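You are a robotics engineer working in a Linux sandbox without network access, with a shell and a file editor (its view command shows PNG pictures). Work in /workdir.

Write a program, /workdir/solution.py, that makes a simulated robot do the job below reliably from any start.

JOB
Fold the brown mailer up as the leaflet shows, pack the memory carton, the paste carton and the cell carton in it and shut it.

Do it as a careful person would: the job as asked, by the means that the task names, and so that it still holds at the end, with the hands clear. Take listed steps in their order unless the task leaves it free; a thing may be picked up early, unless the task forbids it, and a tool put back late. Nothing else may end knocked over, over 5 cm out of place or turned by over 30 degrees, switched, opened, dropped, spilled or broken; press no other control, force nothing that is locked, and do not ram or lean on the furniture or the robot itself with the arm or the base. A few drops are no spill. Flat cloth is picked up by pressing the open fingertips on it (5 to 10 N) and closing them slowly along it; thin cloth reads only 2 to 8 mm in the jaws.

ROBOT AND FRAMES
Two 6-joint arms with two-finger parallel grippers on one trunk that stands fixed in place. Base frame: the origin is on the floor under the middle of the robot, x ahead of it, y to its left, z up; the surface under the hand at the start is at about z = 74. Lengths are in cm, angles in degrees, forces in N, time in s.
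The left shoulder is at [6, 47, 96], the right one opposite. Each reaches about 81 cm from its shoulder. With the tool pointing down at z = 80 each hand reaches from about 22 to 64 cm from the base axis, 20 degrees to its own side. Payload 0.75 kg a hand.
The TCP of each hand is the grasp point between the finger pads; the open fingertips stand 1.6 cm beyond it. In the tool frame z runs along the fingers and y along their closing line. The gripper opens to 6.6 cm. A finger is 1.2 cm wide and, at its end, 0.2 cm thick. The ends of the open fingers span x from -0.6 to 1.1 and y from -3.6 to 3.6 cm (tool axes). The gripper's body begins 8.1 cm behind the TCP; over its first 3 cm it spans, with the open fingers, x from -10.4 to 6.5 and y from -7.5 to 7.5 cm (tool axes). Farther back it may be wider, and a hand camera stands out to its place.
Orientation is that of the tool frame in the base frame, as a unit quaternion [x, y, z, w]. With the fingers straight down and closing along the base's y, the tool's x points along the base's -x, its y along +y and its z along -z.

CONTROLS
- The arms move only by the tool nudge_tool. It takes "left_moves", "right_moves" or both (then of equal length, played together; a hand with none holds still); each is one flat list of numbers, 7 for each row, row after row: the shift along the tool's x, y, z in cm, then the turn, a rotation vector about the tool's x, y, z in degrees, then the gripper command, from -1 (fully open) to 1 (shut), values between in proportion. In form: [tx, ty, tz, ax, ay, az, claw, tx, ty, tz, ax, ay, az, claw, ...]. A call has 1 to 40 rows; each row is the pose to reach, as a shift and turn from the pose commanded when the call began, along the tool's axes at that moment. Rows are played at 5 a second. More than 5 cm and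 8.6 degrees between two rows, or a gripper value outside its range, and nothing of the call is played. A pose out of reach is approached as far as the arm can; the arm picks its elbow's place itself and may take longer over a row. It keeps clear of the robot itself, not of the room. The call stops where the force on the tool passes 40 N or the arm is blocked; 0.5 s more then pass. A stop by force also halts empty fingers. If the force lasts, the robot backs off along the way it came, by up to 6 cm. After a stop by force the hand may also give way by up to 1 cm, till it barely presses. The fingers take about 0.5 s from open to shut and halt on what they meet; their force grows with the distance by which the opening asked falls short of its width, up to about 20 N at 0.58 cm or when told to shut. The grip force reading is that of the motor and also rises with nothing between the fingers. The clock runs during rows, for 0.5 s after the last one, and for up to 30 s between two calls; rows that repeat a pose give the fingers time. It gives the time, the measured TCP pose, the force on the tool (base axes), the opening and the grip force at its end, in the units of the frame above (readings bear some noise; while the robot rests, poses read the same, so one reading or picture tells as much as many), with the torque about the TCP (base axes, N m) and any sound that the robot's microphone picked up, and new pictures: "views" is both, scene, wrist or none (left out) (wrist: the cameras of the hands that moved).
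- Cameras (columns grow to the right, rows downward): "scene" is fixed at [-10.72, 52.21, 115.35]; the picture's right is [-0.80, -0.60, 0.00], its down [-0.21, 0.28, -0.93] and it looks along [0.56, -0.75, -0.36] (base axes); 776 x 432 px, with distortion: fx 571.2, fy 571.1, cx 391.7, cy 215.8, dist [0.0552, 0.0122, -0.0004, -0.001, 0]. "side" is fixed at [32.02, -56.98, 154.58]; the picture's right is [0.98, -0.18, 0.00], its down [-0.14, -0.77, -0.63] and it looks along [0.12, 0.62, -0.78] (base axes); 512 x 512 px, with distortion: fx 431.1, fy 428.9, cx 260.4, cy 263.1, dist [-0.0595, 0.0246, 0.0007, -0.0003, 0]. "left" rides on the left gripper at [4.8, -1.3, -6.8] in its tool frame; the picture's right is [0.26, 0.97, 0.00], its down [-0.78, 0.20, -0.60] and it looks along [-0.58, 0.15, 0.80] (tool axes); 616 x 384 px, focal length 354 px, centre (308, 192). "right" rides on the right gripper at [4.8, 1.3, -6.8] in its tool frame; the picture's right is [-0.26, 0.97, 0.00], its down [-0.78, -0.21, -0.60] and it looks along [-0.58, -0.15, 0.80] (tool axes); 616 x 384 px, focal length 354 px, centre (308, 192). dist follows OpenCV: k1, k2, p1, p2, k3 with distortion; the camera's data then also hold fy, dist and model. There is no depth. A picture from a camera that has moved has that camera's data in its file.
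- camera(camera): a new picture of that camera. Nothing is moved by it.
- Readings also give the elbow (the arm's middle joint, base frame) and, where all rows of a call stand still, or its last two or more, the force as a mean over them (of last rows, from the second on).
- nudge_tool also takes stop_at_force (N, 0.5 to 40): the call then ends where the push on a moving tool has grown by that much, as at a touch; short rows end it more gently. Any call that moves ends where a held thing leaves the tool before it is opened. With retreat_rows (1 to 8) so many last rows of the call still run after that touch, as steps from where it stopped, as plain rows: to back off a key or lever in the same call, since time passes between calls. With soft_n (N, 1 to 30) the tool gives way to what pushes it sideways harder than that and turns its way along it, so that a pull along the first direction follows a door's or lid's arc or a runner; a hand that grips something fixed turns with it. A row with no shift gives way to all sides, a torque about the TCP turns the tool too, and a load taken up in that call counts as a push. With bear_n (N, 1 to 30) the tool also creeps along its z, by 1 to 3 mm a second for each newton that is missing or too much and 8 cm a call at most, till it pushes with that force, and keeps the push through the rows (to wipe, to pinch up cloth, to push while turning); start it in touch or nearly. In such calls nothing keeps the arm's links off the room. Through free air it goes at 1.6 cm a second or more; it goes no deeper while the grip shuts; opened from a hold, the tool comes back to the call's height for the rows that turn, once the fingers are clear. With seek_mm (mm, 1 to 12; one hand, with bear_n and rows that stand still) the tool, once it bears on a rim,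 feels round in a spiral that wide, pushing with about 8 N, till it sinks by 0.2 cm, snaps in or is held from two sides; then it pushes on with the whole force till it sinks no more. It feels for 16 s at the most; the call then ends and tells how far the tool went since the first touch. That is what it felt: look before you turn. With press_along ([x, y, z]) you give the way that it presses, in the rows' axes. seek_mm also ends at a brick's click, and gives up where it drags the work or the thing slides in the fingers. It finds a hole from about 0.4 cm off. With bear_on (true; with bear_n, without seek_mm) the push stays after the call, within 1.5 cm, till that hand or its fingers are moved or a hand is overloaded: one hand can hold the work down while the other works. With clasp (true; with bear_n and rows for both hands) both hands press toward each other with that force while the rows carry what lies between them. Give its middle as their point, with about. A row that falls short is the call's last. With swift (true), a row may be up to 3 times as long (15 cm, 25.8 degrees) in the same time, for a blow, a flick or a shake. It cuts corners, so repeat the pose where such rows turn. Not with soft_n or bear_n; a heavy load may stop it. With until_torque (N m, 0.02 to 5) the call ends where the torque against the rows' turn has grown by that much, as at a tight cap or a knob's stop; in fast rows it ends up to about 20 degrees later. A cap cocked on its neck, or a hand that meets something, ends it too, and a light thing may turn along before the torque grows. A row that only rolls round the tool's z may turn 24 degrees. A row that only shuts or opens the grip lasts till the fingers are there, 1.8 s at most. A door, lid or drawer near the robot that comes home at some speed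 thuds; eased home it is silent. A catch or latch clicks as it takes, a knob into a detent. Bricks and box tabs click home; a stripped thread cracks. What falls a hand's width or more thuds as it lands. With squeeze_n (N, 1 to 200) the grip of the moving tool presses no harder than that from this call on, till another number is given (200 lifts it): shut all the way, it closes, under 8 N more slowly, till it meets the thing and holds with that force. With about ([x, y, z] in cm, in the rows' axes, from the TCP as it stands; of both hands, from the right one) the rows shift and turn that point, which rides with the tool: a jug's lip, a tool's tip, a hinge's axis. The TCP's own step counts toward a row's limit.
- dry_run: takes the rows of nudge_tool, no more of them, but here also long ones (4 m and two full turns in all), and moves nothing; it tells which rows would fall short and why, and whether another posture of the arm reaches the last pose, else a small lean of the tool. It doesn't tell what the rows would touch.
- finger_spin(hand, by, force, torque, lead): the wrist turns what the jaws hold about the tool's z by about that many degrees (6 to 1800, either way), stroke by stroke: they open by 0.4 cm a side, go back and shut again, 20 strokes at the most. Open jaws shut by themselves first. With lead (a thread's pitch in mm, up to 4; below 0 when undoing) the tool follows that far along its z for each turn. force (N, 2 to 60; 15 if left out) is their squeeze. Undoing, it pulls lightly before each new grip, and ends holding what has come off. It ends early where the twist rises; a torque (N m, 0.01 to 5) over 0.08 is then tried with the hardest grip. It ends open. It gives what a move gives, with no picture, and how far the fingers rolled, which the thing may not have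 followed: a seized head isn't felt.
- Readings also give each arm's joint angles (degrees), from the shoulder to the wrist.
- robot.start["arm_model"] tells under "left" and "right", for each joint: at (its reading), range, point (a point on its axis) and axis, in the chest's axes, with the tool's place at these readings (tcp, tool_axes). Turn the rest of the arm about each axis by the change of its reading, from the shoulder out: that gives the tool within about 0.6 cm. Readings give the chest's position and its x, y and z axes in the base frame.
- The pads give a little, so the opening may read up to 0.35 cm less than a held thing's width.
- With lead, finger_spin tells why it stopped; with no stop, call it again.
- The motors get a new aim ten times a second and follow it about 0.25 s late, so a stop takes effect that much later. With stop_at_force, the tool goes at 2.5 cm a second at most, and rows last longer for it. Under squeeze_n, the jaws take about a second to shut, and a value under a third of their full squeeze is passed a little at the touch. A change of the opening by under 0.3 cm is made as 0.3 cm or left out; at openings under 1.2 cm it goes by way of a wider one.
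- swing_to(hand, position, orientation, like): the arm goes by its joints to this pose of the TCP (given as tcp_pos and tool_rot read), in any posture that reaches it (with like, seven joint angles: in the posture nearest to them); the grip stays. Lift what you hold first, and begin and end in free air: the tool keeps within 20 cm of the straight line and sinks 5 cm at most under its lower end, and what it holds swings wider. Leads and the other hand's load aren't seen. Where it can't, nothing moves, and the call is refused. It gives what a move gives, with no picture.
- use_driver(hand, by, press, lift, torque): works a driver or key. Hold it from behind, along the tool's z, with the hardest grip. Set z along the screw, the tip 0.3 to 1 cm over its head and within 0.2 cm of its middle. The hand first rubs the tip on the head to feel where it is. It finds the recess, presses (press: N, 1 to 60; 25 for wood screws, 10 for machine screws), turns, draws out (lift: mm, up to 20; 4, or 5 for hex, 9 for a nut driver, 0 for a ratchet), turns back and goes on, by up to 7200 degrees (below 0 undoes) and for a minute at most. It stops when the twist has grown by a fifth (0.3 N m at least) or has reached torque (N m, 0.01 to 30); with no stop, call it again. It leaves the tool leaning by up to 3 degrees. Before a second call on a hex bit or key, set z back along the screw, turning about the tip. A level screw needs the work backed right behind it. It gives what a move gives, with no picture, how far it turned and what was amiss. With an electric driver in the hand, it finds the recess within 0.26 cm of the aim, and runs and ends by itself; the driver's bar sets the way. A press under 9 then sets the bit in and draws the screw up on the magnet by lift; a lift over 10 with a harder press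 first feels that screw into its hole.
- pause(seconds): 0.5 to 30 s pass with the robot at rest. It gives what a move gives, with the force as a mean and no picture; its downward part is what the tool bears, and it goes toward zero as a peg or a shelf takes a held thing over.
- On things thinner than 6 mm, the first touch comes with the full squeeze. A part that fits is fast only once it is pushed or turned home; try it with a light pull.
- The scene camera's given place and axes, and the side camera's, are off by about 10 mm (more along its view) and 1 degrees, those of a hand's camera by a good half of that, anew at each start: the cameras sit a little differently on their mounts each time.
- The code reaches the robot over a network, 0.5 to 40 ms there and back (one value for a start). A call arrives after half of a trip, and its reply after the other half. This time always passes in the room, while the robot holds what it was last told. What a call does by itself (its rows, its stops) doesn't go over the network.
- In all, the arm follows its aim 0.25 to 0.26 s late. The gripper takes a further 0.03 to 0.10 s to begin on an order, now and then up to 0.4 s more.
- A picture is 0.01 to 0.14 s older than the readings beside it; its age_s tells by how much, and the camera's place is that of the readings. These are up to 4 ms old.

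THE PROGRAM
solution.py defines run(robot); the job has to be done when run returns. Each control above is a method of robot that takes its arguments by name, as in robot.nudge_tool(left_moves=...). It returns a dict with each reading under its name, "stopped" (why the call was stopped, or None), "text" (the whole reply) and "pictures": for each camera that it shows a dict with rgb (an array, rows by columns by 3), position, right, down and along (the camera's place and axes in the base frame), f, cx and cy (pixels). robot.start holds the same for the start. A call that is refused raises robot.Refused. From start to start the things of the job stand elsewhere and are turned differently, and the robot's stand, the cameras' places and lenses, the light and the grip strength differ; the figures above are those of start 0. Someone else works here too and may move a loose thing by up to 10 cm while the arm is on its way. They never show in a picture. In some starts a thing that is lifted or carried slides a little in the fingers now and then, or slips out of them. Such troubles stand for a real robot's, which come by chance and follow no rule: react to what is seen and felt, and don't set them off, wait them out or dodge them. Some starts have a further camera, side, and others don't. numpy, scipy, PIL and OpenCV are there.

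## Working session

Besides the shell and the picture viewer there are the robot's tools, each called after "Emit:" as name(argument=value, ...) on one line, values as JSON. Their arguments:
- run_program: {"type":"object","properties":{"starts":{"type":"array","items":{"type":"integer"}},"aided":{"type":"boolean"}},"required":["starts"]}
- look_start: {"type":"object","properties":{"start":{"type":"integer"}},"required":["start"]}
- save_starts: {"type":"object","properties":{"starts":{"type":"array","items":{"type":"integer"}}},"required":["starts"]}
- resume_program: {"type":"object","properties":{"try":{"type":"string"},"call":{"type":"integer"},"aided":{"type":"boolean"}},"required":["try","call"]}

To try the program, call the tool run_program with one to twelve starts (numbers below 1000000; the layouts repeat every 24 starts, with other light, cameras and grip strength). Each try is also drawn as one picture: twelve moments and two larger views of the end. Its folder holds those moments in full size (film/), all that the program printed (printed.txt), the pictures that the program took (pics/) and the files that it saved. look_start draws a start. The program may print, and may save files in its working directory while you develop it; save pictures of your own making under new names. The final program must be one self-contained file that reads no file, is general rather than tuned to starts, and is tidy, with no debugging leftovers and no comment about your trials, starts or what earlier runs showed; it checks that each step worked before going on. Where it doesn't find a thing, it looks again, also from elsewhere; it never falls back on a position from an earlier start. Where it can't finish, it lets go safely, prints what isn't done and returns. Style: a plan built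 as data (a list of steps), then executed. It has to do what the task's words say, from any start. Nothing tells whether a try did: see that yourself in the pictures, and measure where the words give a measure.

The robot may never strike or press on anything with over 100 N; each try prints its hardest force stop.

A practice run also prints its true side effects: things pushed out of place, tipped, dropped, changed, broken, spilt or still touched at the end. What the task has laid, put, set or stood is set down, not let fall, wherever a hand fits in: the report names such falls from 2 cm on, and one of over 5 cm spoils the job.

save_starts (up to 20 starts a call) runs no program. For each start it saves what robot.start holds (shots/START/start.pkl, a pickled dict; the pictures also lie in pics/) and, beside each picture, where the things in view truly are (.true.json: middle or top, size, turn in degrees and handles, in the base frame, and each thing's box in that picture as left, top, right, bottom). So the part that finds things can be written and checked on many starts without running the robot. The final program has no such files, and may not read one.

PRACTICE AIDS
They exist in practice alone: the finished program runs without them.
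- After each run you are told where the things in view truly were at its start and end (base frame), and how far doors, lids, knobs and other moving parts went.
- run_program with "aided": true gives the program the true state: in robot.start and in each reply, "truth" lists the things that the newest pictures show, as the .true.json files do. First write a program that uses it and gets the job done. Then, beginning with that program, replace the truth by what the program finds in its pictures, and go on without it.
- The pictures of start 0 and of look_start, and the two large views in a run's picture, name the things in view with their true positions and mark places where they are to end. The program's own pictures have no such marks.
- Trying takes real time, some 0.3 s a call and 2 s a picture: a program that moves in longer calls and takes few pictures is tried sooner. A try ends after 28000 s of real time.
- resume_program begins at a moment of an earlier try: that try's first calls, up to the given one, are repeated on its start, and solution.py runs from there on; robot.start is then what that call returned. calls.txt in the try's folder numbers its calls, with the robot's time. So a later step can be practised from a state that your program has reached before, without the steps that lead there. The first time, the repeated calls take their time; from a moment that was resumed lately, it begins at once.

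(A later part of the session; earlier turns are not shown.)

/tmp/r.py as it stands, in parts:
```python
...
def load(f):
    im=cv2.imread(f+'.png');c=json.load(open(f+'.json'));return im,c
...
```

```bash
cd /workdir; ls dev runs; wc -l dev/*.py
```

```text
dev:
cal.py
exp_pinch.py
fake.py
finger.py
flat.py
kin.py
lib0.py
lib1.py
lib2.py
maps.py
mont.py

runs:
003_start6
004_start6
005_start8
006_start8
007_start20
008_start20
009_start20
010_start20
011_start20
012_start20
013_start20
014_start20
015_start20
016_start20
017_start20
018_start20
019_start20
020_start20
021_start20
022_start20
023_start20
   34 dev/cal.py
   31 dev/exp_pinch.py
   29 dev/fake.py
   54 dev/finger.py
   56 dev/flat.py
   17 dev/kin.py
   37 dev/lib0.py
   91 dev/lib1.py
   80 dev/lib2.py
   25 dev/maps.py
   17 dev/mont.py
  471 total
```

```bash
cd /workdir; cat dev/lib1.py; cat dev/lib2.py; cat /tmp/run.py
```

```text
import numpy as np, cv2, pickle, time
from scipy.spatial.transform import Rotation as Rot
np.set_printoptions(precision=2,suppress=True,linewidth=200)
A=lambda *v: np.array(v,float)
def U(v):
    v=np.asarray(v,float); return v/np.linalg.norm(v)
def frame(z,y):
    z=U(z); y=np.asarray(y,float); y=U(y-z*(y@z)); return np.column_stack([np.cross(y,z),y,z])
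def Rz(a): c,s=np.cos(a),np.sin(a); return np.array([[c,-s,0],[s,c,0],[0,0,1]])
def Ry(a): c,s=np.cos(a),np.sin(a); return np.array([[c,0,s],[0,1,0],[-s,0,c]])
def Rx(a): c,s=np.cos(a),np.sin(a); return np.array([[1,0,0],[0,c,-s],[0,s,c]])
SG={'left':-1,'right':1}
SH={'left':A(6,47,96),'right':A(6,-47,96)}
def fk(h,q,full=False):
    g=SG[h];R0=Rz(g*q[0]);R1=R0@Ry(q[1]);e=SH[h]+R1@A(5.955,0,30);R2=R1@Ry(q[2]);w=e+R2@A(0,0,30)
    R3=R2@Rz(g*q[3]);R4=R3@Ry(q[4]);R=R4@Rz(g*q[5]);p=w+R[:,2]*19.97
    if full:
        ax=[g*R0[:,2],R0[:,1],R1[:,1],g*R2[:,2],R3[:,1],g*R4[:,2]];pt=[SH[h],SH[h],e,w,w,w]
        return p,R,np.array([np.r_[np.cross(a,p-o),a] for a,o in zip(ax,pt)]).T
    return p,R
def ik(h,p,R):
    g=SG[h];w=p-R[:,2]*19.97-SH[h];a=np.arctan2(w[1],w[0]);r=np.hypot(w[0],w[1]);d=np.hypot(r,w[2]);L=np.hypot(5.955,30);o=np.arctan2(5.955,30)
    c=(d*d-L*L-900)/(60*L)
    if abs(c)>1: return None
    e=np.arccos(c);q1=np.arctan2(r,w[2])-np.arctan2(30*np.sin(e),L+30*np.cos(e))-o;q2=e+o
    W=(Rz(a)@Ry(q1+q2)).T@R
    return A(g*a,q1,q2,g*np.arctan2(W[1,2],W[0,2]),np.arccos(np.clip(W[2,2],-1,1)),g*np.arctan2(W[2,1],-W[2,0]))
LOG=[]
class Bot:
    def __init__(s,robot):
        s.r=robot; s.last=robot.start
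        s.cmd={h:s.meas(h) for h in('left','right')}
        s.claw={h:-1.0 for h in('left','right')}
        s.n=0;s.T={}
        s.note()
    def note(s):
        for t in s.last.get('truth',[]): s.T[t['name'].replace('brown mailer ','')]=t
        LOG.append((dict(s.cmd),{k:v for k,v in s.last.items() if k!='pictures'},{k:{a:b for a,b in v.items()} for k,v in s.last.get('pictures',{}).items()}))
    def save(s): pickle.dump(LOG,open('log.pkl','wb'))
    def meas(s,h):
        return np.array(s.last[h+'_tcp_pos'],float),Rot.from_quat(s.last[h+'_tool_rot']).as_matrix()
    def M(s):
        m=s.T['brown mailer'];return A(m['centre'][0],m['centre'][1],74.0),Rz(np.radians(m['yaw']+90))
    def angles(s):
        m=s.T['brown mailer']
        sh=lambda n:''.join(w[0] for w in n.split()).upper()
        return f"M{m['centre'][0]},{m['centre'][1]},{m['centre'][2]-74.15:.1f},{m['yaw']+90:.0f},t{m['tilt']} "+' '.join(f"{sh(n)}={t['now']:.1f}" for n,t in sorted(s.T.items()) if abs(t.get('now',0))>0.9)
    def rows(s,h,poses):
        p0,R0=s.cmd[h]; out=[]
        for p,R,c in poses:
            out+=list(R0.T@(p-p0))+list(Rot.from_matrix(R0.T@R).as_rotvec(degrees=True))+[c]
        return [float(x) for x in out]
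    def go(s,views=None,step=3.0,hold=0,opt={},quiet=False,**t):
        t={h:(v if isinstance(v,list) else [v]) for h,v in t.items()}
        P={h:[] for h in t};cur={h:s.cmd[h] for h in t}
        for k in range(max(len(v) for v in t.values())):
            n=1;tg={h:v[min(k,len(v)-1)] for h,v in t.items()}
            for h,(p,R,c) in tg.items():
                p0,R0=cur[h]
                n=max(n,int(np.ceil(np.linalg.norm(p-p0)/step)),int(np.ceil(np.degrees(Rot.from_matrix(R0.T@R).magnitude())/8)))
            for h,(p,R,c) in tg.items():
                p0,R0=cur[h]; w=Rot.from_matrix(R0.T@R).as_rotvec()
                P[h]+=[(p0+(p-p0)*i/n,R0@Rot.from_rotvec(w*i/n).as_matrix(),c) for i in range(1,n+1)]
                cur[h]=(p,R)
        for h in P:
            P[h]+=[P[h][-1]]*hold
            for p,R,c in P[h]:
                q=ik(h,p,R)
                if q is None or q[2]<np.radians(22) or q[4]>np.radians(124): print('!!REACH',h,p,q);break
        N=len(next(iter(P.values())))
        for i in range(0,N,40):
            kw={h+'_moves':s.rows(h,P[h][i:i+40]) for h in P}
            if views and i+40>=N: kw['views']=views
            s.last=s.r.nudge_tool(**kw,**opt);s.n+=1
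            for h in P:
                p,R,c=P[h][i:i+40][-1];s.cmd[h]=(p,R);s.claw[h]=c
            s.note()
            if s.last['stopped'] or 'out of reach' in s.last['text']:
                print('STOPPED',s.last['stopped'],[l for l in s.last['text'].split('\n') if 'reach' in l])
                for h in P: s.cmd[h]=s.meas(h)
                break
        if not quiet:
            for h in P:
                p,R=s.cmd[h];pm,Rm=s.meas(h)
                print(s.n,h[0],p,'err',pm-p,'F',s.last[h+'_wrist_force'],'w',s.last[h+'_grip_width'],s.angles() if s.T else '',[l for l in s.last['text'].split('\n') if 'sound' in l or 'hear' in l or 'click' in l])
        return s.last
    def cam(s,c):
        r=s.r.camera(camera=c);s.n+=1
        for t in r.get('truth',[]): s.T[t['name'].replace('brown mailer ','')]=t
        return r
def tipPose(tip,R,c,off=(0,0,1.6)): return (tip-R@A(*off),R,c)
LAGP=np.radians([0.12,0.45,0.35,0.0,0.25,0.3]);LAGN=np.radians([0.05,-0.8,-0.5,-0.4,-0.25,-0.2])
KP=A(43,265,227,10,37,10.4)
OFF20=dict(right=[-0.06,0.44,-0.73,-0.64,3.42,1.66],left=[-0.46,-0.27,0.13,2.31,1.77,3.69])
SHIFT20=dict(right=A(.58,.27,0),left=A(.99,.28,0))
def claw(w): return float(np.clip(1-2*w/6.6,-1,1))
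def T(tip,R,w=0.0,f=0,F=(0,0,0),c=None):
    "f: 0 middle, +-1 the finger on that side of tool y"
    off=A(0.31,f*w/2,1.6);return (tip-R@off,R,claw(w) if c is None else c,A(*F),off)
class Bot2:
    def __init__(s,robot,off=OFF20,shift=SHIFT20):
        s.r=robot;s.last=robot.start;s.off={h:np.radians(v) for h,v in off.items()};s.shift=shift;s.n=0;s.T={}
        s.cmd={h:s.read(h) for h in SG};s.F={h:np.zeros(3) for h in SG};s.pt={h:A(.31,0,1.6) for h in SG}
        s.c={h:-1. for h in SG};s.des={h:s.true(h) for h in SG};s.dir={h:np.zeros(6) for h in SG};s.note()
    def resume(s,run,call):
        L=pickle.load(open(f'/workdir/runs/{run}/log.pkl','rb'));t=s.last['time_s']
        e=min(L,key=lambda e:abs(e[1]['time_s']-t));s.cmd=dict(e[0]);s.n=call
        for f in L:
            if f[1]['time_s']<=t:
                for k in f[1].get('truth',[]): s.T[k['name'].replace('brown mailer ','')]=k
        LOG[:]=[f for f in L if f[1]['time_s']<=t]
    note=Bot.note;save=Bot.save;M=Bot.M;angles=Bot.angles;rows=Bot.rows
    def read(s,h): return np.array(s.last[h+'_tcp_pos'],float),Rot.from_quat(s.last[h+'_tool_rot']).as_matrix()
    def q(s,h): return np.radians(np.delete(s.last[h+'_joint angles'],2))
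    def true(s,h):
        q=s.q(h);p,R=fk(h,q);pr,Rr=s.read(h);p2,R2=fk(h,q+s.off[h]);return p2+pr-p+s.shift[h],R2
    def tip(s,h):
        p,R=s.true(h);return p+R@s.pt[h]
    def go(s,views=None,step=3.0,hold=0,opt={},quiet=False,ang=7,**t):
        t={h:(v if isinstance(v,list) else [v]) for h,v in t.items()}
        P={h:[] for h in t};cur={h:(*s.des[h],s.F[h]) for h in t}
        for k in range(max(len(v) for v in t.values())):
            n=1;tg={h:v[min(k,len(v)-1)] for h,v in t.items()}
            for h,(p,R,c,F,off) in tg.items():
                p0,R0,F0=cur[h];s.pt[h]=off
                n=max(n,int(np.ceil(np.linalg.norm(p-p0)/step)),int(np.ceil(np.degrees(Rot.from_matrix(R0.T@R).magnitude())/ang)))
            for h,(p,R,c,F,off) in tg.items():
                p0,R0,F0=cur[h]; w=Rot.from_matrix(R0.T@R).as_rotvec();a=p0+R0@off;e=p+R@off
                for i in range(1,n+1):
                    Ri=R0@Rot.from_rotvec(w*i/n).as_matrix();P[h].append((a+(e-a)*i/n-Ri@off,Ri,c,F0+(F-F0)*i/n))
                cur[h]=(p,R,F)
        C={}
        for h in P:
            P[h]+=[P[h][-1]]*hold;sh=s.shift[h];qp=ik(h,s.des[h][0]-sh,s.des[h][1]);C[h]=[];Fp=s.F[h]
            for p,R,c,F in P[h]:
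                q=ik(h,p-sh,R)
                if q is None or q[2]<np.radians(16) or q[4]>np.radians(124): raise Exception(f'REACH {h} {p} {q}')
                J=fk(h,q,True)[2];W=lambda F:(J[:3].T@F+J[3:].T@np.cross(R@s.pt[h],F))/100/KP
                dq=(q-qp+np.pi)%(2*np.pi)-np.pi+W(F-Fp);qp=q;Fp=F
                s.dir[h]=np.clip(s.dir[h]+dq/np.radians(0.1),-1,1)
                C[h].append((*fk(h,q-s.off[h]+W(F)+(LAGP+LAGN)/2+s.dir[h]*(LAGP-LAGN)/2),c))
        N=len(next(iter(P.values())))
        for i in range(0,N,40):
            kw={h+'_moves':s.rows(h,C[h][i:i+40]) for h in P}
            if views and i+40>=N: kw['views']=views
            s.last=s.r.nudge_tool(**kw,**opt);s.n+=1
            for h in P:
                p,R,c=C[h][i:i+40][-1];s.cmd[h]=(p,R);s.des[h]=P[h][i:i+40][-1][:2];s.F[h]=P[h][i:i+40][-1][3]
            s.note()
            if s.last['stopped'] or 'out of reach' in s.last['text']:
                print('STOPPED',s.last['stopped'],[l for l in s.last['text'].split('\n') if 'reach' in l])
                s.save();raise SystemExit
        if not quiet:
            o,M=s.M()
            for h in P:
                p,R=s.des[h]
                print(s.n,h[0],M.T@(p+R@s.pt[h]-o),'at',M.T@(s.tip(h)-o),'F',(M.T@s.last[h+'_wrist_force']).round(0),s.last[h+'_grip_width'],s.last[h+'_gripper_force'],s.angles() if h==list(P)[-1] else '',*[l for l in s.last['text'].split('\n') if 'sound' in l or 'hear' in l or 'click' in l])
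        return s.last
    def cam(s,c):
        r=s.r.camera(camera=c);s.n+=1
        for t in r.get('truth',[]): s.T[t['name'].replace('brown mailer ','')]=t
        return r
    def wait(s,t):
        s.last=s.r.pause(seconds=t);s.n+=1;s.note();print('wait',t,s.angles())
def tilt(d,a,y):
    "tool leaning by a degrees so the tips lead along d"
    a=np.radians(a);return frame(U(d)*np.sin(a)-A(0,0,np.cos(a)),y)

def run(robot):
    try: job(Bot2(robot))
    finally: pickle.dump(LOG,open('log.pkl','wb'))
rad=np.radians
def lean(az,t,yaz=None):
    "tips lead toward azimuth az by t; jaws line along azimuth yaz"
    d=lambda a:A(np.cos(rad(a)),np.sin(rad(a)),0)
    return tilt(d(az),t,d(az if yaz is None else yaz))
def job(b):
    b.resume('022_start20',23)
    o,M=b.M();W=lambda *p:o+M@A(*p)
    RL=M@lean(-60,35,120)
    b.go(right=T(W(5,-22,14),M@lean(90,30),6.6,-1),left=T(W(-3,5,12),RL),quiet=True)
    S=lambda y,z,F=(0,0,0):T(W(17.5,y,z),M@lean(90,30),6.6,-1,M@A(*F))
    b.go(right=[S(-14.5,8),S(-14.2,2)],left=T(W(-3,4,2),RL),quiet=True)
    b.go(left=[T(W(-3,4,.9),RL),T(W(-3,4,.4),RL,F=(0,0,-9))],right=[S(-14,.7),S(-14,.15,(0,0,-2))],step=.4,hold=1)
    b.go(right=[S(-13.1,0.15,(0,0,-2)),S(-12.9,0.15,(0,3,-2))],hold=1,step=.4)
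    def arc(a,r=5.2,F=3,c=-7.71):
        a=rad(a);return S(c-r*np.cos(a),.15+r*np.sin(a),(0,F*np.cos(a),-F*np.sin(a)*.5))
    b.go(right=[arc(a) for a in (10,20,30,40,50)])
    def C(a,r,Y,s,az=90,t=48):
        a=rad(a);return T(W(5.15+r*np.cos(a)-s*np.sin(a),Y,.15+r*np.sin(a)+s*np.cos(a)),M@lean(az,t))
    b.go(right=[S(-14,4.5),S(-17,6),C(0,12.3,-15.5,5),C(0,12.3,-14,1.5)])
    b.go(right=[C(0,12.3,-13.6,.35),C(0,12.3,-12.2,.35)],step=.7)
    b.go(right=[C(0,12.3,-11.7,1.3),C(0,12.3,-10.8,2.2)],step=.7)
    b.go(right=[C(a,12.3,-10.8+a/30,2.2-a/25) for a in(10,20,30,40)],step=1.5)
    b.go(right=[C(a,12.3,-9.4+(a-40)/30,.6-(a-40)/40,90+(a-40)/2) for a in(50,60,70,80,90)],step=1.5)
    b.cam('scene');b.cam('side')
    b.go(right=[C(a,12,-7,-.6,115) for a in(100,110)],step=1.5)
    b.go(left=[T(W(-3,4,1.2),RL),T(W(-4,14,3),RL),T(W(-3,14.3,1),M@lean(-75,40,105))],step=2)
    b.go(left=T(W(-3,14.3,.4),M@lean(-75,40,105),F=(0,0,-9)),step=.3,quiet=True)
    b.go(right=[C(a,11.5-(a-110)/15,-7+(a-110)/15,-.5,115-(a-110)/2,48-(a-110)/2) for a in(120,130,140,150,160)],step=1.5)
    b.cam('scene');b.cam('side')
    b.go(right=C(168,7.5,-3,-.3,90,20),step=.5)
    p=C(174,7.5,-3,-.3,90,20)
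    b.go(right=p,step=.5)
    b.go(right=[C(a,8,-7,-.6,115,48) for a in(160,140,120,100)]+[C(95,8,-18,-.6,115,48)],step=2)
    b.go(right=T(W(0,-25,20),M@lean(90,20)),views='both')
```

View /workdir/start0/pics/000_scene.png

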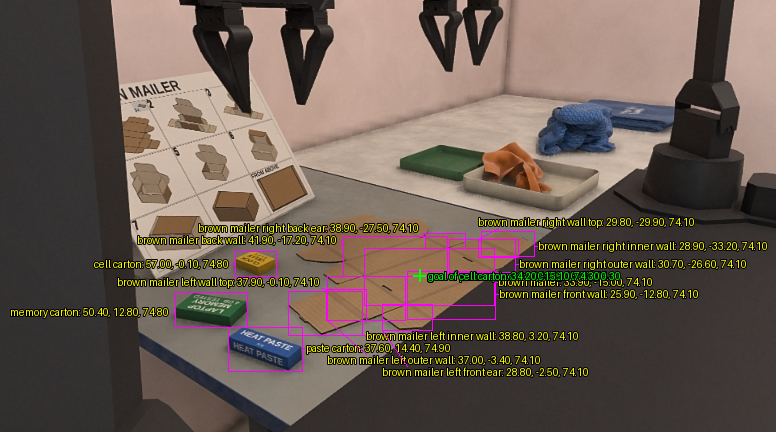

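View /workdir/start0/pics/000_side.png

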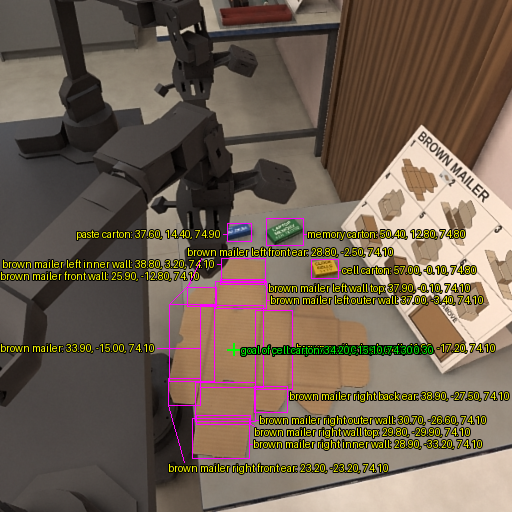

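```bash
cd /workdir; cat dev/exp_pinch.py; cat dev/flat.py; cat dev/cal.py; cat dev/finger.py; cat dev/mont.py; cat dev/fake.py; cat shots/20/pics/*scene.true.json | python3 -c "import json,sys; [print(t) for t in json.load(sys.stdin)]" | cut -c1-420
```

```text
def job(b):
    o,M=b.M();W=lambda *p:o+M@A(*p)
    d=M@A(0,1,0)
    def S(a,w,c=None,F=0,dz=0,y=-15.6):
        return T(W(2.5,y,.3+dz),tilt(-d,a,d),w,1,(0,0,-F),c)
    b.go(right=[S(-3,6.6,dz=5),S(-3,6.6,dz=1.5)],quiet=True);b.go(right=[S(-3,6.6,dz=.6),S(-3,6.6,F=8)],step=.3,hold=2,quiet=True)
    b.go(right=S(-3,6.2,1.,8),hold=6,opt=dict(squeeze_n=5))
    b.go(right=S(44,6.2,1.,8),ang=7.5)
    b.go(right=[S(44,6.6,dz=1),S(44,6.6,dz=1),S(44,6.6,dz=4)],opt=dict(squeeze_n=200))
    o,M=b.M();a0=b.T['right inner wall']['now'];L=6.0;t=20
    E=lambda a:W(2.5,-15.8-L*np.cos(np.radians(a)),.15+L*np.sin(np.radians(a)))
    R=tilt(d,t,d);h=(E(a0)[2]-74.25)/np.cos(np.radians(t));print(h)
    P=lambda a,w,c=None,out=0,up=0,R=R:T(E(a)+R[:,2]*h-d*out+A(0,0,up),R,w,-1,(0,0,0),c)
    wa=lambda a:h*np.tan(np.radians(90-t-a))+.3
    w0=wa(a0)+2.6
    b.go(right=P(a0,w0,out=2.2,up=3),quiet=True,hold=2);b.go(right=[P(a0,w0,out=1.5,up=.6),P(a0,w0,out=1.3)],step=.7)
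    b.go(right=P(a0,w0-2.6,1.),hold=4,opt=dict(squeeze_n=12))
    if b.last['right_grip_width']<.5: return
    for aa in ((20,25),(30,35),(40,50),(60,70)):
        b.go(right=[P(a,wa(a),1.) for a in aa],step=.6)
    G=lambda a,up=0:T(E(a)+tilt(d,90-a,d)[:,2]*h+A(0,0,up),tilt(d,90-a,d),.3,0,c=1.)
    b.go(right=G(90),opt=dict(squeeze_n=200),hold=2)
    o=A(38,-11,74);M=Rz(.3);d=M@A(0,1,0)
    b.go(right=G(90,.3),step=1.5,ang=4)
    M=Rz(-.8);d=M@A(0,1,0);o=A(42,-13,74)
    b.go(right=G(90,.3),step=1.5,ang=4)
    M=Rz(0);d=M@A(0,1,0);o=A(38,-11,74)
    b.go(right=G(90,.3),step=1.5,ang=4)
    b.go(right=G(90,3));b.go(right=G(90,10));b.cam('scene');b.go(right=G(90,0))
    p=G(70);b.go(right=p);b.go(right=(p[0],p[1],claw(4),*p[3:]),hold=3,quiet=True)
    b.go(right=(p[0]+A(0,0,5),p[1],claw(4),*p[3:]),hold=3)
import sys;sys.path.insert(0,'/workdir/dev')
from lib1 import *
from scipy.optimize import least_squares
from scipy.ndimage import map_coordinates as mc
HALF=[(-11.37,1.0),(-11.37,8.5),(-11.2,8.5),(-11.1,10.7),(-9.6,13.05),(-5.75,13.05),(-5.5,12.6),(-5.3,12.6),(-5.3,15.13),(-4.95,15.13),(-4.6,21.8),(-1.1,21.8),(-.8,21.97),(.8,21.97),(1.1,21.8),(4.6,21.8),(4.95,15.13),(5.3,15.13),(5.3,12.6),(5.5,12.6),(5.75,13.05),(9.6,13.05),(11.1,10.7),(11.2,8.5),(11.8,8.5),(12.3,9.7),(13.7,11.4),(16.0,13.0),(19.0,13.0),(20.72,7.71),(21.39,7.71),(21.39,7.22),(25.0,7.2),(26.42,6.62),(27.02,5.2),(27.02,0)]
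def samples(H,ds=0.5):
    P=[];N=[];I=[]
    for s in(1,-1):
        for i in range(len(H)-1):
            a=A(H[i][0],s*H[i][1]);b=A(H[i+1][0],s*H[i+1][1]);L=np.linalg.norm(b-a)
            if L<0.9: continue
            t=(b-a)/L;n=s*A(-t[1],t[0])
            for u in np.linspace(0.3,L-0.3,max(2,int(L/ds))): P.append(a+t*u);N.append(n);I.append(i+u/L)
    return np.c_[P,np.zeros(len(P))],np.c_[N,np.zeros(len(P))],np.array(I)
def chroma(rgb):
    f=cv2.GaussianBlur(rgb.astype(np.float32),(0,0),0.7)
    return (f[...,0]-f[...,2])/(f.sum(2)/3+25),f.sum(2)/3
def fit(pic,o,M,H=HALF):
    c,l=chroma(pic['rgb']);Rc=np.array([pic['right'],pic['down'],pic['along']]).T;pc=A(*pic['position'])
    u,_,v=np.linalg.svd(Rc);Rc=u@v
    P,N,I=samples(H);P=P@M.T+o;N=N@M.T
    P=P.copy();P[:,2]+=np.where(((pc-P)*N).sum(1)>0,0.15,0.3)
    def proj(x,P):
        q=(P-pc-x[3:])@(Rot.from_rotvec(x[:3]).as_matrix()@Rc);return q[:,:2]/np.maximum(q[:,2:],1)*pic['f']+[pic['cx'],pic['cy']]
    x=np.zeros(6);dark=cv2.dilate((l<60).astype(np.uint8),np.ones((3,3)));dark=cv2.dilate(cv2.morphologyEx(dark,cv2.MORPH_OPEN,np.ones((9,9))),np.ones((5,5))).astype(float)
    for rad in(45,30,20,12,8,5,4,4):
        uv=proj(x,P);T=np.cross(N,[0,0,1]);t=proj(x,P+T*.05)-uv;n=np.c_[t[:,1],-t[:,0]];n/=np.linalg.norm(n,axis=1)[:,None]+1e-9
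        n*=np.sign(((proj(x,P+N*.05)-uv)*n).sum(1))[:,None]
        s=np.arange(-rad-3,rad+3.01,0.5);G=uv[:,None]+n[:,None]*s[None,:,None]
        v=mc(c,[G[...,1],G[...,0]],order=1,cval=np.nan);dk=mc(dark,[G[...,1],G[...,0]],order=0,cval=1)
        g=np.nan_to_num(v[:,:-6]-v[:,6:])*(dk[:,:-6]+dk[:,6:]==0);ss=s[3:-3]
        k=np.argmax(g*np.exp(-(ss/rad)**2/2),1);gm=g[np.arange(len(k)),k]
        w=np.clip(g-0.6*gm[:,None],0,None)*(abs(ss[None]-ss[k][:,None])<3);d=(w*ss).sum(1)/(w.sum(1)+1e-9)
        ok=gm>0.12;tg=uv+n*d[:,None]
        f=lambda x:np.r_[((proj(x,P[ok])-tg[ok])*n[ok]).sum(1),x[:3]*10*(rad/10),x[3:]*(rad/10)**2*3]
        x=least_squares(f,x,loss='cauchy',f_scale=max(0.7,rad/5)).x
    res=((proj(x,P)-tg)*n).sum(1);sc=((proj(x,P+N*.05)-proj(x,P))*n).sum(1)/.05
    return dict(x=x,p=pc+x[3:],R=Rot.from_rotvec(x[:3]).as_matrix()@Rc,ok=ok,res=res,cm=-res/sc,I=I,uv=proj(x,P),P=P,tg=tg,n=n)
if __name__=='__main__':
    L=pickle.load(open('/workdir/runs/007_start20/log.pkl','rb'))
    o=A(34.55,-7.5,74);M=Rz(np.radians(-13))
    out=[];ims=[]
    for cmd,r,pics in L[1:]:
        for h,p in pics.items():
            f=fit(p,o,M);f.update(h=h,r=r,pic={k:v for k,v in p.items() if k!='rgb'});out.append(f)
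            print(h,np.degrees(f['x'][:3]),f['x'][3:],f['ok'].sum(),(abs(f['res'][f['ok']])<1.5).mean().round(2))
            im=p['rgb'][:,:,::-1].copy()
            for u,k in zip(f['uv'],f['ok']): cv2.circle(im,tuple(np.clip(u,-9999,9999).astype(int)),2,(0,255,0) if k else (0,0,255),-1)
            ims.append(cv2.resize(im,None,fx=.5,fy=.5,interpolation=cv2.INTER_AREA))
    pickle.dump(out,open('/tmp/fits.pkl','wb'))
    cv2.imwrite('/tmp/m.png',np.vstack([np.hstack(ims[i:i+4]) for i in (0,4,22,26)]))
    I=np.concatenate([f['I'][f['ok']] for f in out]);c=np.concatenate([f['cm'][f['ok']] for f in out])
    for i in range(len(HALF)-1):
        m=(I>=i)&(I<i+1)
        if m.sum()>10:
            fr=I[m]-i;print(HALF[i],HALF[i+1],m.sum(),np.array([np.median(c[m][(fr>=a)&(fr<a+.34)]) if ((fr>=a)&(fr<a+.34)).any() else np.nan for a in(0,.33,.66)]))
import sys;sys.path.insert(0,'/workdir/dev')
from lib1 import *
from scipy.optimize import least_squares
F=pickle.load(open('/tmp/fits.pkl','rb'))
def grav(h,q):
    g=SG[h];R1=Rz(g*q[0])@Ry(q[1]);R2=R1@Ry(q[2]);p,R,J=fk(h,q,True);e=SH[h]+R1@A(5.955,0,30);w=e+R2@A(0,0,30)
    ms=[(0.8,SH[h]+R1@A(1,0,20),2),(0.32,e+R2@A(0,0,10),3),(0.41,e+R2@A(0,0,25),4),(0.12,w+R[:,2]*4,5),(0.6,w+R@A(-1,0,9),6)]
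    pt=[SH[h],SH[h],e,w,w,w];t=np.zeros(6)
    for m,c,n in ms:
        for j in range(n): t[j]+=np.cross(c-pt[j],A(0,0,-9.81*m))@J[3:,j]/100
    return t
for h in('right','left'):
    G=[f for f in F if f['h']==h]
    for f in G:
        r=f['r'];f['tp']=A(*r[h+'_tcp_pos']);f['tR']=Rot.from_quat(r[h+'_tool_rot']).as_matrix();f['q']=ik(h,f['tp'],f['tR']);f['g']=grav(h,f['q'])
        f['m']=f['ok']&(abs(f['res'])<1.5)
        pc=f['pic'];f['cR']=f['tR'].T@np.array([pc['right'],pc['down'],pc['along']]).T;f['cp']=f['tR'].T@(A(*pc['position'])-f['tp'])
    cp=np.mean([f['cp'] for f in G],0);cR=Rot.from_matrix([f['cR'] for f in G]).mean().as_matrix();print(h,cp,np.std([f['cp'] for f in G],0),np.round(cR,4).tolist())
    def campose(x,f):
        q=f['q']+np.radians(x[12:18]+x[18:24]*f['g']+x[24:30]*np.tanh(f['g']*20));p,R=fk(h,q)
        p=p+R@(cp+x[3:6]);R=R@Rot.from_rotvec(x[:3],degrees=True).as_matrix()@cR
        B=Rot.from_rotvec(x[6:9],degrees=True).as_matrix()
        return B@(p-SH[h])+SH[h]+x[9:12],B@R
    def res(x):
        o=[]
        for f in G:
            p,R=campose(x,f);q=(f['P'][f['m']]-p)@R;pc=f['pic']
            o.append(((q[:,:2]/q[:,2:]*pc['f']*(1+x[30]/100)+[pc['cx'],pc['cy']]-f['tg'][f['m']])*f['n'][f['m']]).sum(1))
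        return np.concatenate(o)
    for name,idx in[('mount',range(6)),('mount+base',range(12)),('mount+off',[*range(6),*range(12,18)]),('mount+off+sag',[*range(6),*range(12,24)]),('mount+off+bl',[*range(6),*range(12,18),*range(24,30)]),('mount+off+sag+bl',[*range(6),*range(12,30)]),('all',range(31))]:
        idx=list(idx)
        def full(y): x=np.zeros(31);x[idx]=y;return x
        y=least_squares(lambda y:np.r_[res(full(y)),y*1.0],np.zeros(len(idx))).x;x=full(y)
        print(name,'rms',res(x).std().round(2),'\n   mount',x[:6],'base',x[6:12],'\n   off',x[12:18],'sag',x[18:24],'bl',x[24:30],x[30].round(2))
import sys,glob;sys.path.insert(0,'/workdir/dev')
from lib1 import *
from scipy.optimize import least_squares
from scipy.ndimage import map_coordinates as mc
CR={'right':np.array([[-.2559,-.7756,-.577],[.9667,-.2053,-.1528],[0,-.597,.8022]])}
u,_,v=np.linalg.svd(CR['right']);CR['right']=u@v
CR['left']=np.diag([1,-1,1])@CR['right']@np.diag([-1,1,1])
CP={'right':A(4.77,1.29,-6.78),'left':A(4.77,-1.29,-6.78)}
def edges(g,w):
    x0,x1,zt,t,xa,xb,T,ya,y0=g;P=[];D=[];I=[]
    for s in(1,-1):
        for a,b,n in(((x1,t,zt),(xb,T,-2),14),((x0,y0,zt),(xa,ya,-2),14),((x0,y0,zt),(x1,y0,zt),6)):
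            a=A(*a);b=A(*b);u=np.linspace(.05,1,n) if n>6 else np.linspace(.15,.85,n)
            p=a+u[:,None]*(b-a);p[:,1]=s*(p[:,1]+w/2);P.append(p);D.append(np.tile((b-a)*[1,s,1],(n,1)));I.append(np.tile([0.25,s*(w/2+.3),-.5],(n,1)))
    return np.vstack(P),np.vstack(D),np.vstack(I)
def pr(h,x,P,pic):
    q=(P-CP[h]-x[3:])@(Rot.from_rotvec(x[:3],degrees=True).as_matrix()@CR[h]);return q[:,:2]/q[:,2:]*pic['f']+[pic['cx'],pic['cy']]
def normals(h,x,g,w,pic):
    P,D,I=edges(g,w);uv=pr(h,x,P,pic);t=pr(h,x,P+D*.01,pic)-uv;n=np.c_[t[:,1],-t[:,0]];n/=np.linalg.norm(n,axis=1)[:,None]
    return P,uv,n*np.sign(((uv-pr(h,x,I,pic))*n).sum(1))[:,None]
def fit(h,pic,w,g,x=None):
    l=np.log(cv2.GaussianBlur(pic['rgb'].astype(np.float32).mean(2),(0,0),.7)+25)
    rads=(25,15,8,4,3) if x is None else (4,3)
    if x is None:
        best=-9;ls=cv2.GaussianBlur(l,(0,0),3)
        for d in np.mgrid[-1:1.01:.2,-1:1.01:.2,-1:1.01:.33].reshape(3,-1).T:
            xx=np.r_[0,0,0,d];P,uv,n=normals(h,xx,g,w,pic);f=lambda p:mc(ls,p[:,::-1].T,order=1,mode='nearest')
            sc=np.clip(f(uv+7*n)-f(uv-7*n),-.5,.5).mean()
            if sc>best: best,x=sc,xx
        rads=(10,6,4,3)
    for rad in rads:
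        P,uv,n=normals(h,x,g,w,pic);s=np.arange(-rad-2,rad+2.01,.5);G=uv[:,None]+n[:,None]*s[None,:,None]
        v=np.exp(mc(l,[G[...,1],G[...,0]],order=1,cval=np.nan));gr=np.nan_to_num((v[:,4:]-v[:,:-4])/v[:,:-4].min(1,keepdims=True));ss=s[2:-2]
        k=gr.argmax(1);gm=gr.max(1);wt=np.clip(gr-.6*gm[:,None],0,None)*(abs(ss[None]-ss[k][:,None])<3);d=(wt*ss).sum(1)/(wt.sum(1)+1e-9);ok=gm>.2;tg=uv+n*d[:,None]
        r=least_squares(lambda x:np.r_[((pr(h,x,P,pic)-tg)*n).sum(1)[ok]*2,x[:3]/.4,x[3:]/.4],x,loss='soft_l1');x=r.x
    return x,ok,tg,n,((pr(h,x,P,pic)-tg)*n).sum(1)
if __name__=='__main__':
    S=[]
    for s in range(24):
        d=pickle.load(open(f'/workdir/shots/{s}/start.pkl','rb'))
        for h in SG: S.append((h,d['pictures'][h],6.6))
    g=A(-.25,.75,1.6,.1,-1.3,1.9,1.3,.2,0);X=[None]*len(S)
    for it in range(3):
        F=[fit(h,p,w,g,x) for (h,p,w),x in zip(S,X)];X=[f[0] for f in F]
        def res(z):
            P=edges(z[:9],6.6)[0];o=[]
            for i,((h,p,w),f) in enumerate(zip(S,F)):
                x=z[9+6*i:15+6*i];o+=[((pr(h,x,P,p)-f[2])*f[3]).sum(1)[f[1]]*2,x[:3]/.4,x[3:]/.4]
            return np.concatenate(o+[z[8:9]*100])
        z=least_squares(res,np.r_[g,np.concatenate(X)],x_scale='jac',max_nfev=6).x;g=z[:9];X=list(z[9:].reshape(-1,6))
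        print(g,np.std(X,0),np.mean(X,0))
    F=[fit(h,p,w,g) for (h,p,w) in S]
    print(np.array([np.r_[np.std(f[4][f[1]]),f[1].sum()] for f in F]).T);print(np.abs(np.array([f[0] for f in F])-X).max(0));print(F[40][0],F[41][0],S[40][0])
    print(np.nanmedian([np.where(f[1],f[4],np.nan) for f in F],0))
import sys,cv2,numpy as np,os
def mont(files,out,n=2,scale=1.0,rot=False):
    ims=[]
    if os.path.exists(out): os.remove(out)
    files=[f for f in files if os.path.exists(f)]
    for f in files:
        im=cv2.imread(f)
        if rot and ('left' in os.path.basename(f) or 'right' in os.path.basename(f)): im=im[::-1,::-1].copy()
        im=cv2.resize(im,None,fx=scale,fy=scale,interpolation=cv2.INTER_CUBIC if scale>1 else cv2.INTER_AREA)
        cv2.putText(im,os.path.basename(f)[:-4],(5,16),0,0.5,(0,255,255),1)
        ims.append(im)
    H=max(i.shape[0] for i in ims);W=max(i.shape[1] for i in ims)
    ims=[cv2.copyMakeBorder(i,0,H-i.shape[0],0,W-i.shape[1],0) for i in ims]
    while len(ims)%n: ims.append(np.zeros_like(ims[0]))
    cv2.imwrite(out,np.vstack([np.hstack(ims[i:i+n]) for i in range(0,len(ims),n)]))
if __name__=='__main__':
    mont(sys.argv[3:],'/tmp/m.png',int(sys.argv[1]),float(sys.argv[2]),True)
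import sys,pickle,json,glob,runpy;sys.path.insert(0,'/workdir/dev')
from lib1 import *
class Fake:
    class Refused(Exception): pass
    def __init__(s,n):
        s.start=pickle.load(open(f'/workdir/shots/{n}/start.pkl','rb'));T={}
        for f in glob.glob(f'/workdir/shots/{n}/pics/*.true.json'):
            for t in json.load(open(f))['things']: T[t['name']]=t
        s.start['truth']=list(T.values());s.d=dict(s.start)
        s.c={h:(A(*s.d[h+'_tcp_pos']),Rot.from_quat(s.d[h+'_tool_rot']).as_matrix()) for h in SG};s.q={h:ik(h,*s.c[h]) for h in SG}
    def nudge_tool(s,**k):
        for h in SG:
            if h+'_moves' not in k: continue
            r=np.array(k[h+'_moves']).reshape(-1,7);p0,R0=s.c[h];pp,Rp=p0,R0;assert len(r)<=40
            for w in r:
                p=p0+R0@w[:3];R=R0@Rot.from_rotvec(w[3:6],degrees=True).as_matrix();q=ik(h,p,R)
                assert np.linalg.norm(p-pp)<5 and np.degrees(Rot.from_matrix(Rp.T@R).magnitude())<8.6,'row too long'
                pp,Rp=p,R;d=np.degrees(q)
                if abs(d[4])<8 or max(abs(d[3]),abs(d[5]))>172 or np.abs(q-s.q[h]).max()>0.6: print('FAKE WARN',h,p,d)
                for c in((6.5,7.5),(6.5,-7.5),(-10.4,7.5),(-10.4,-7.5)):
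                    b=p+R@A(*c,-8.1)
                    if b[0]<17 and b[2]<83.5: print('FAKE plate?',h,b)
                s.q[h]=q
            s.c[h]=(p,R);s.d[h+'_tcp_pos']=list(p);s.d[h+'_tool_rot']=list(Rot.from_matrix(R).as_quat());s.d[h+'_joint angles']=list(np.insert(np.degrees(q),2,0))
        return dict(s.d,text='')
    def camera(s,**k): return dict(s.d)
    def pause(s,**k): return dict(s.d)
if __name__=='__main__':
    import os;os.chdir('/tmp');runpy.run_path('/workdir/solution.py')['run'](Fake(int(sys.argv[1])))
time_s
things
```

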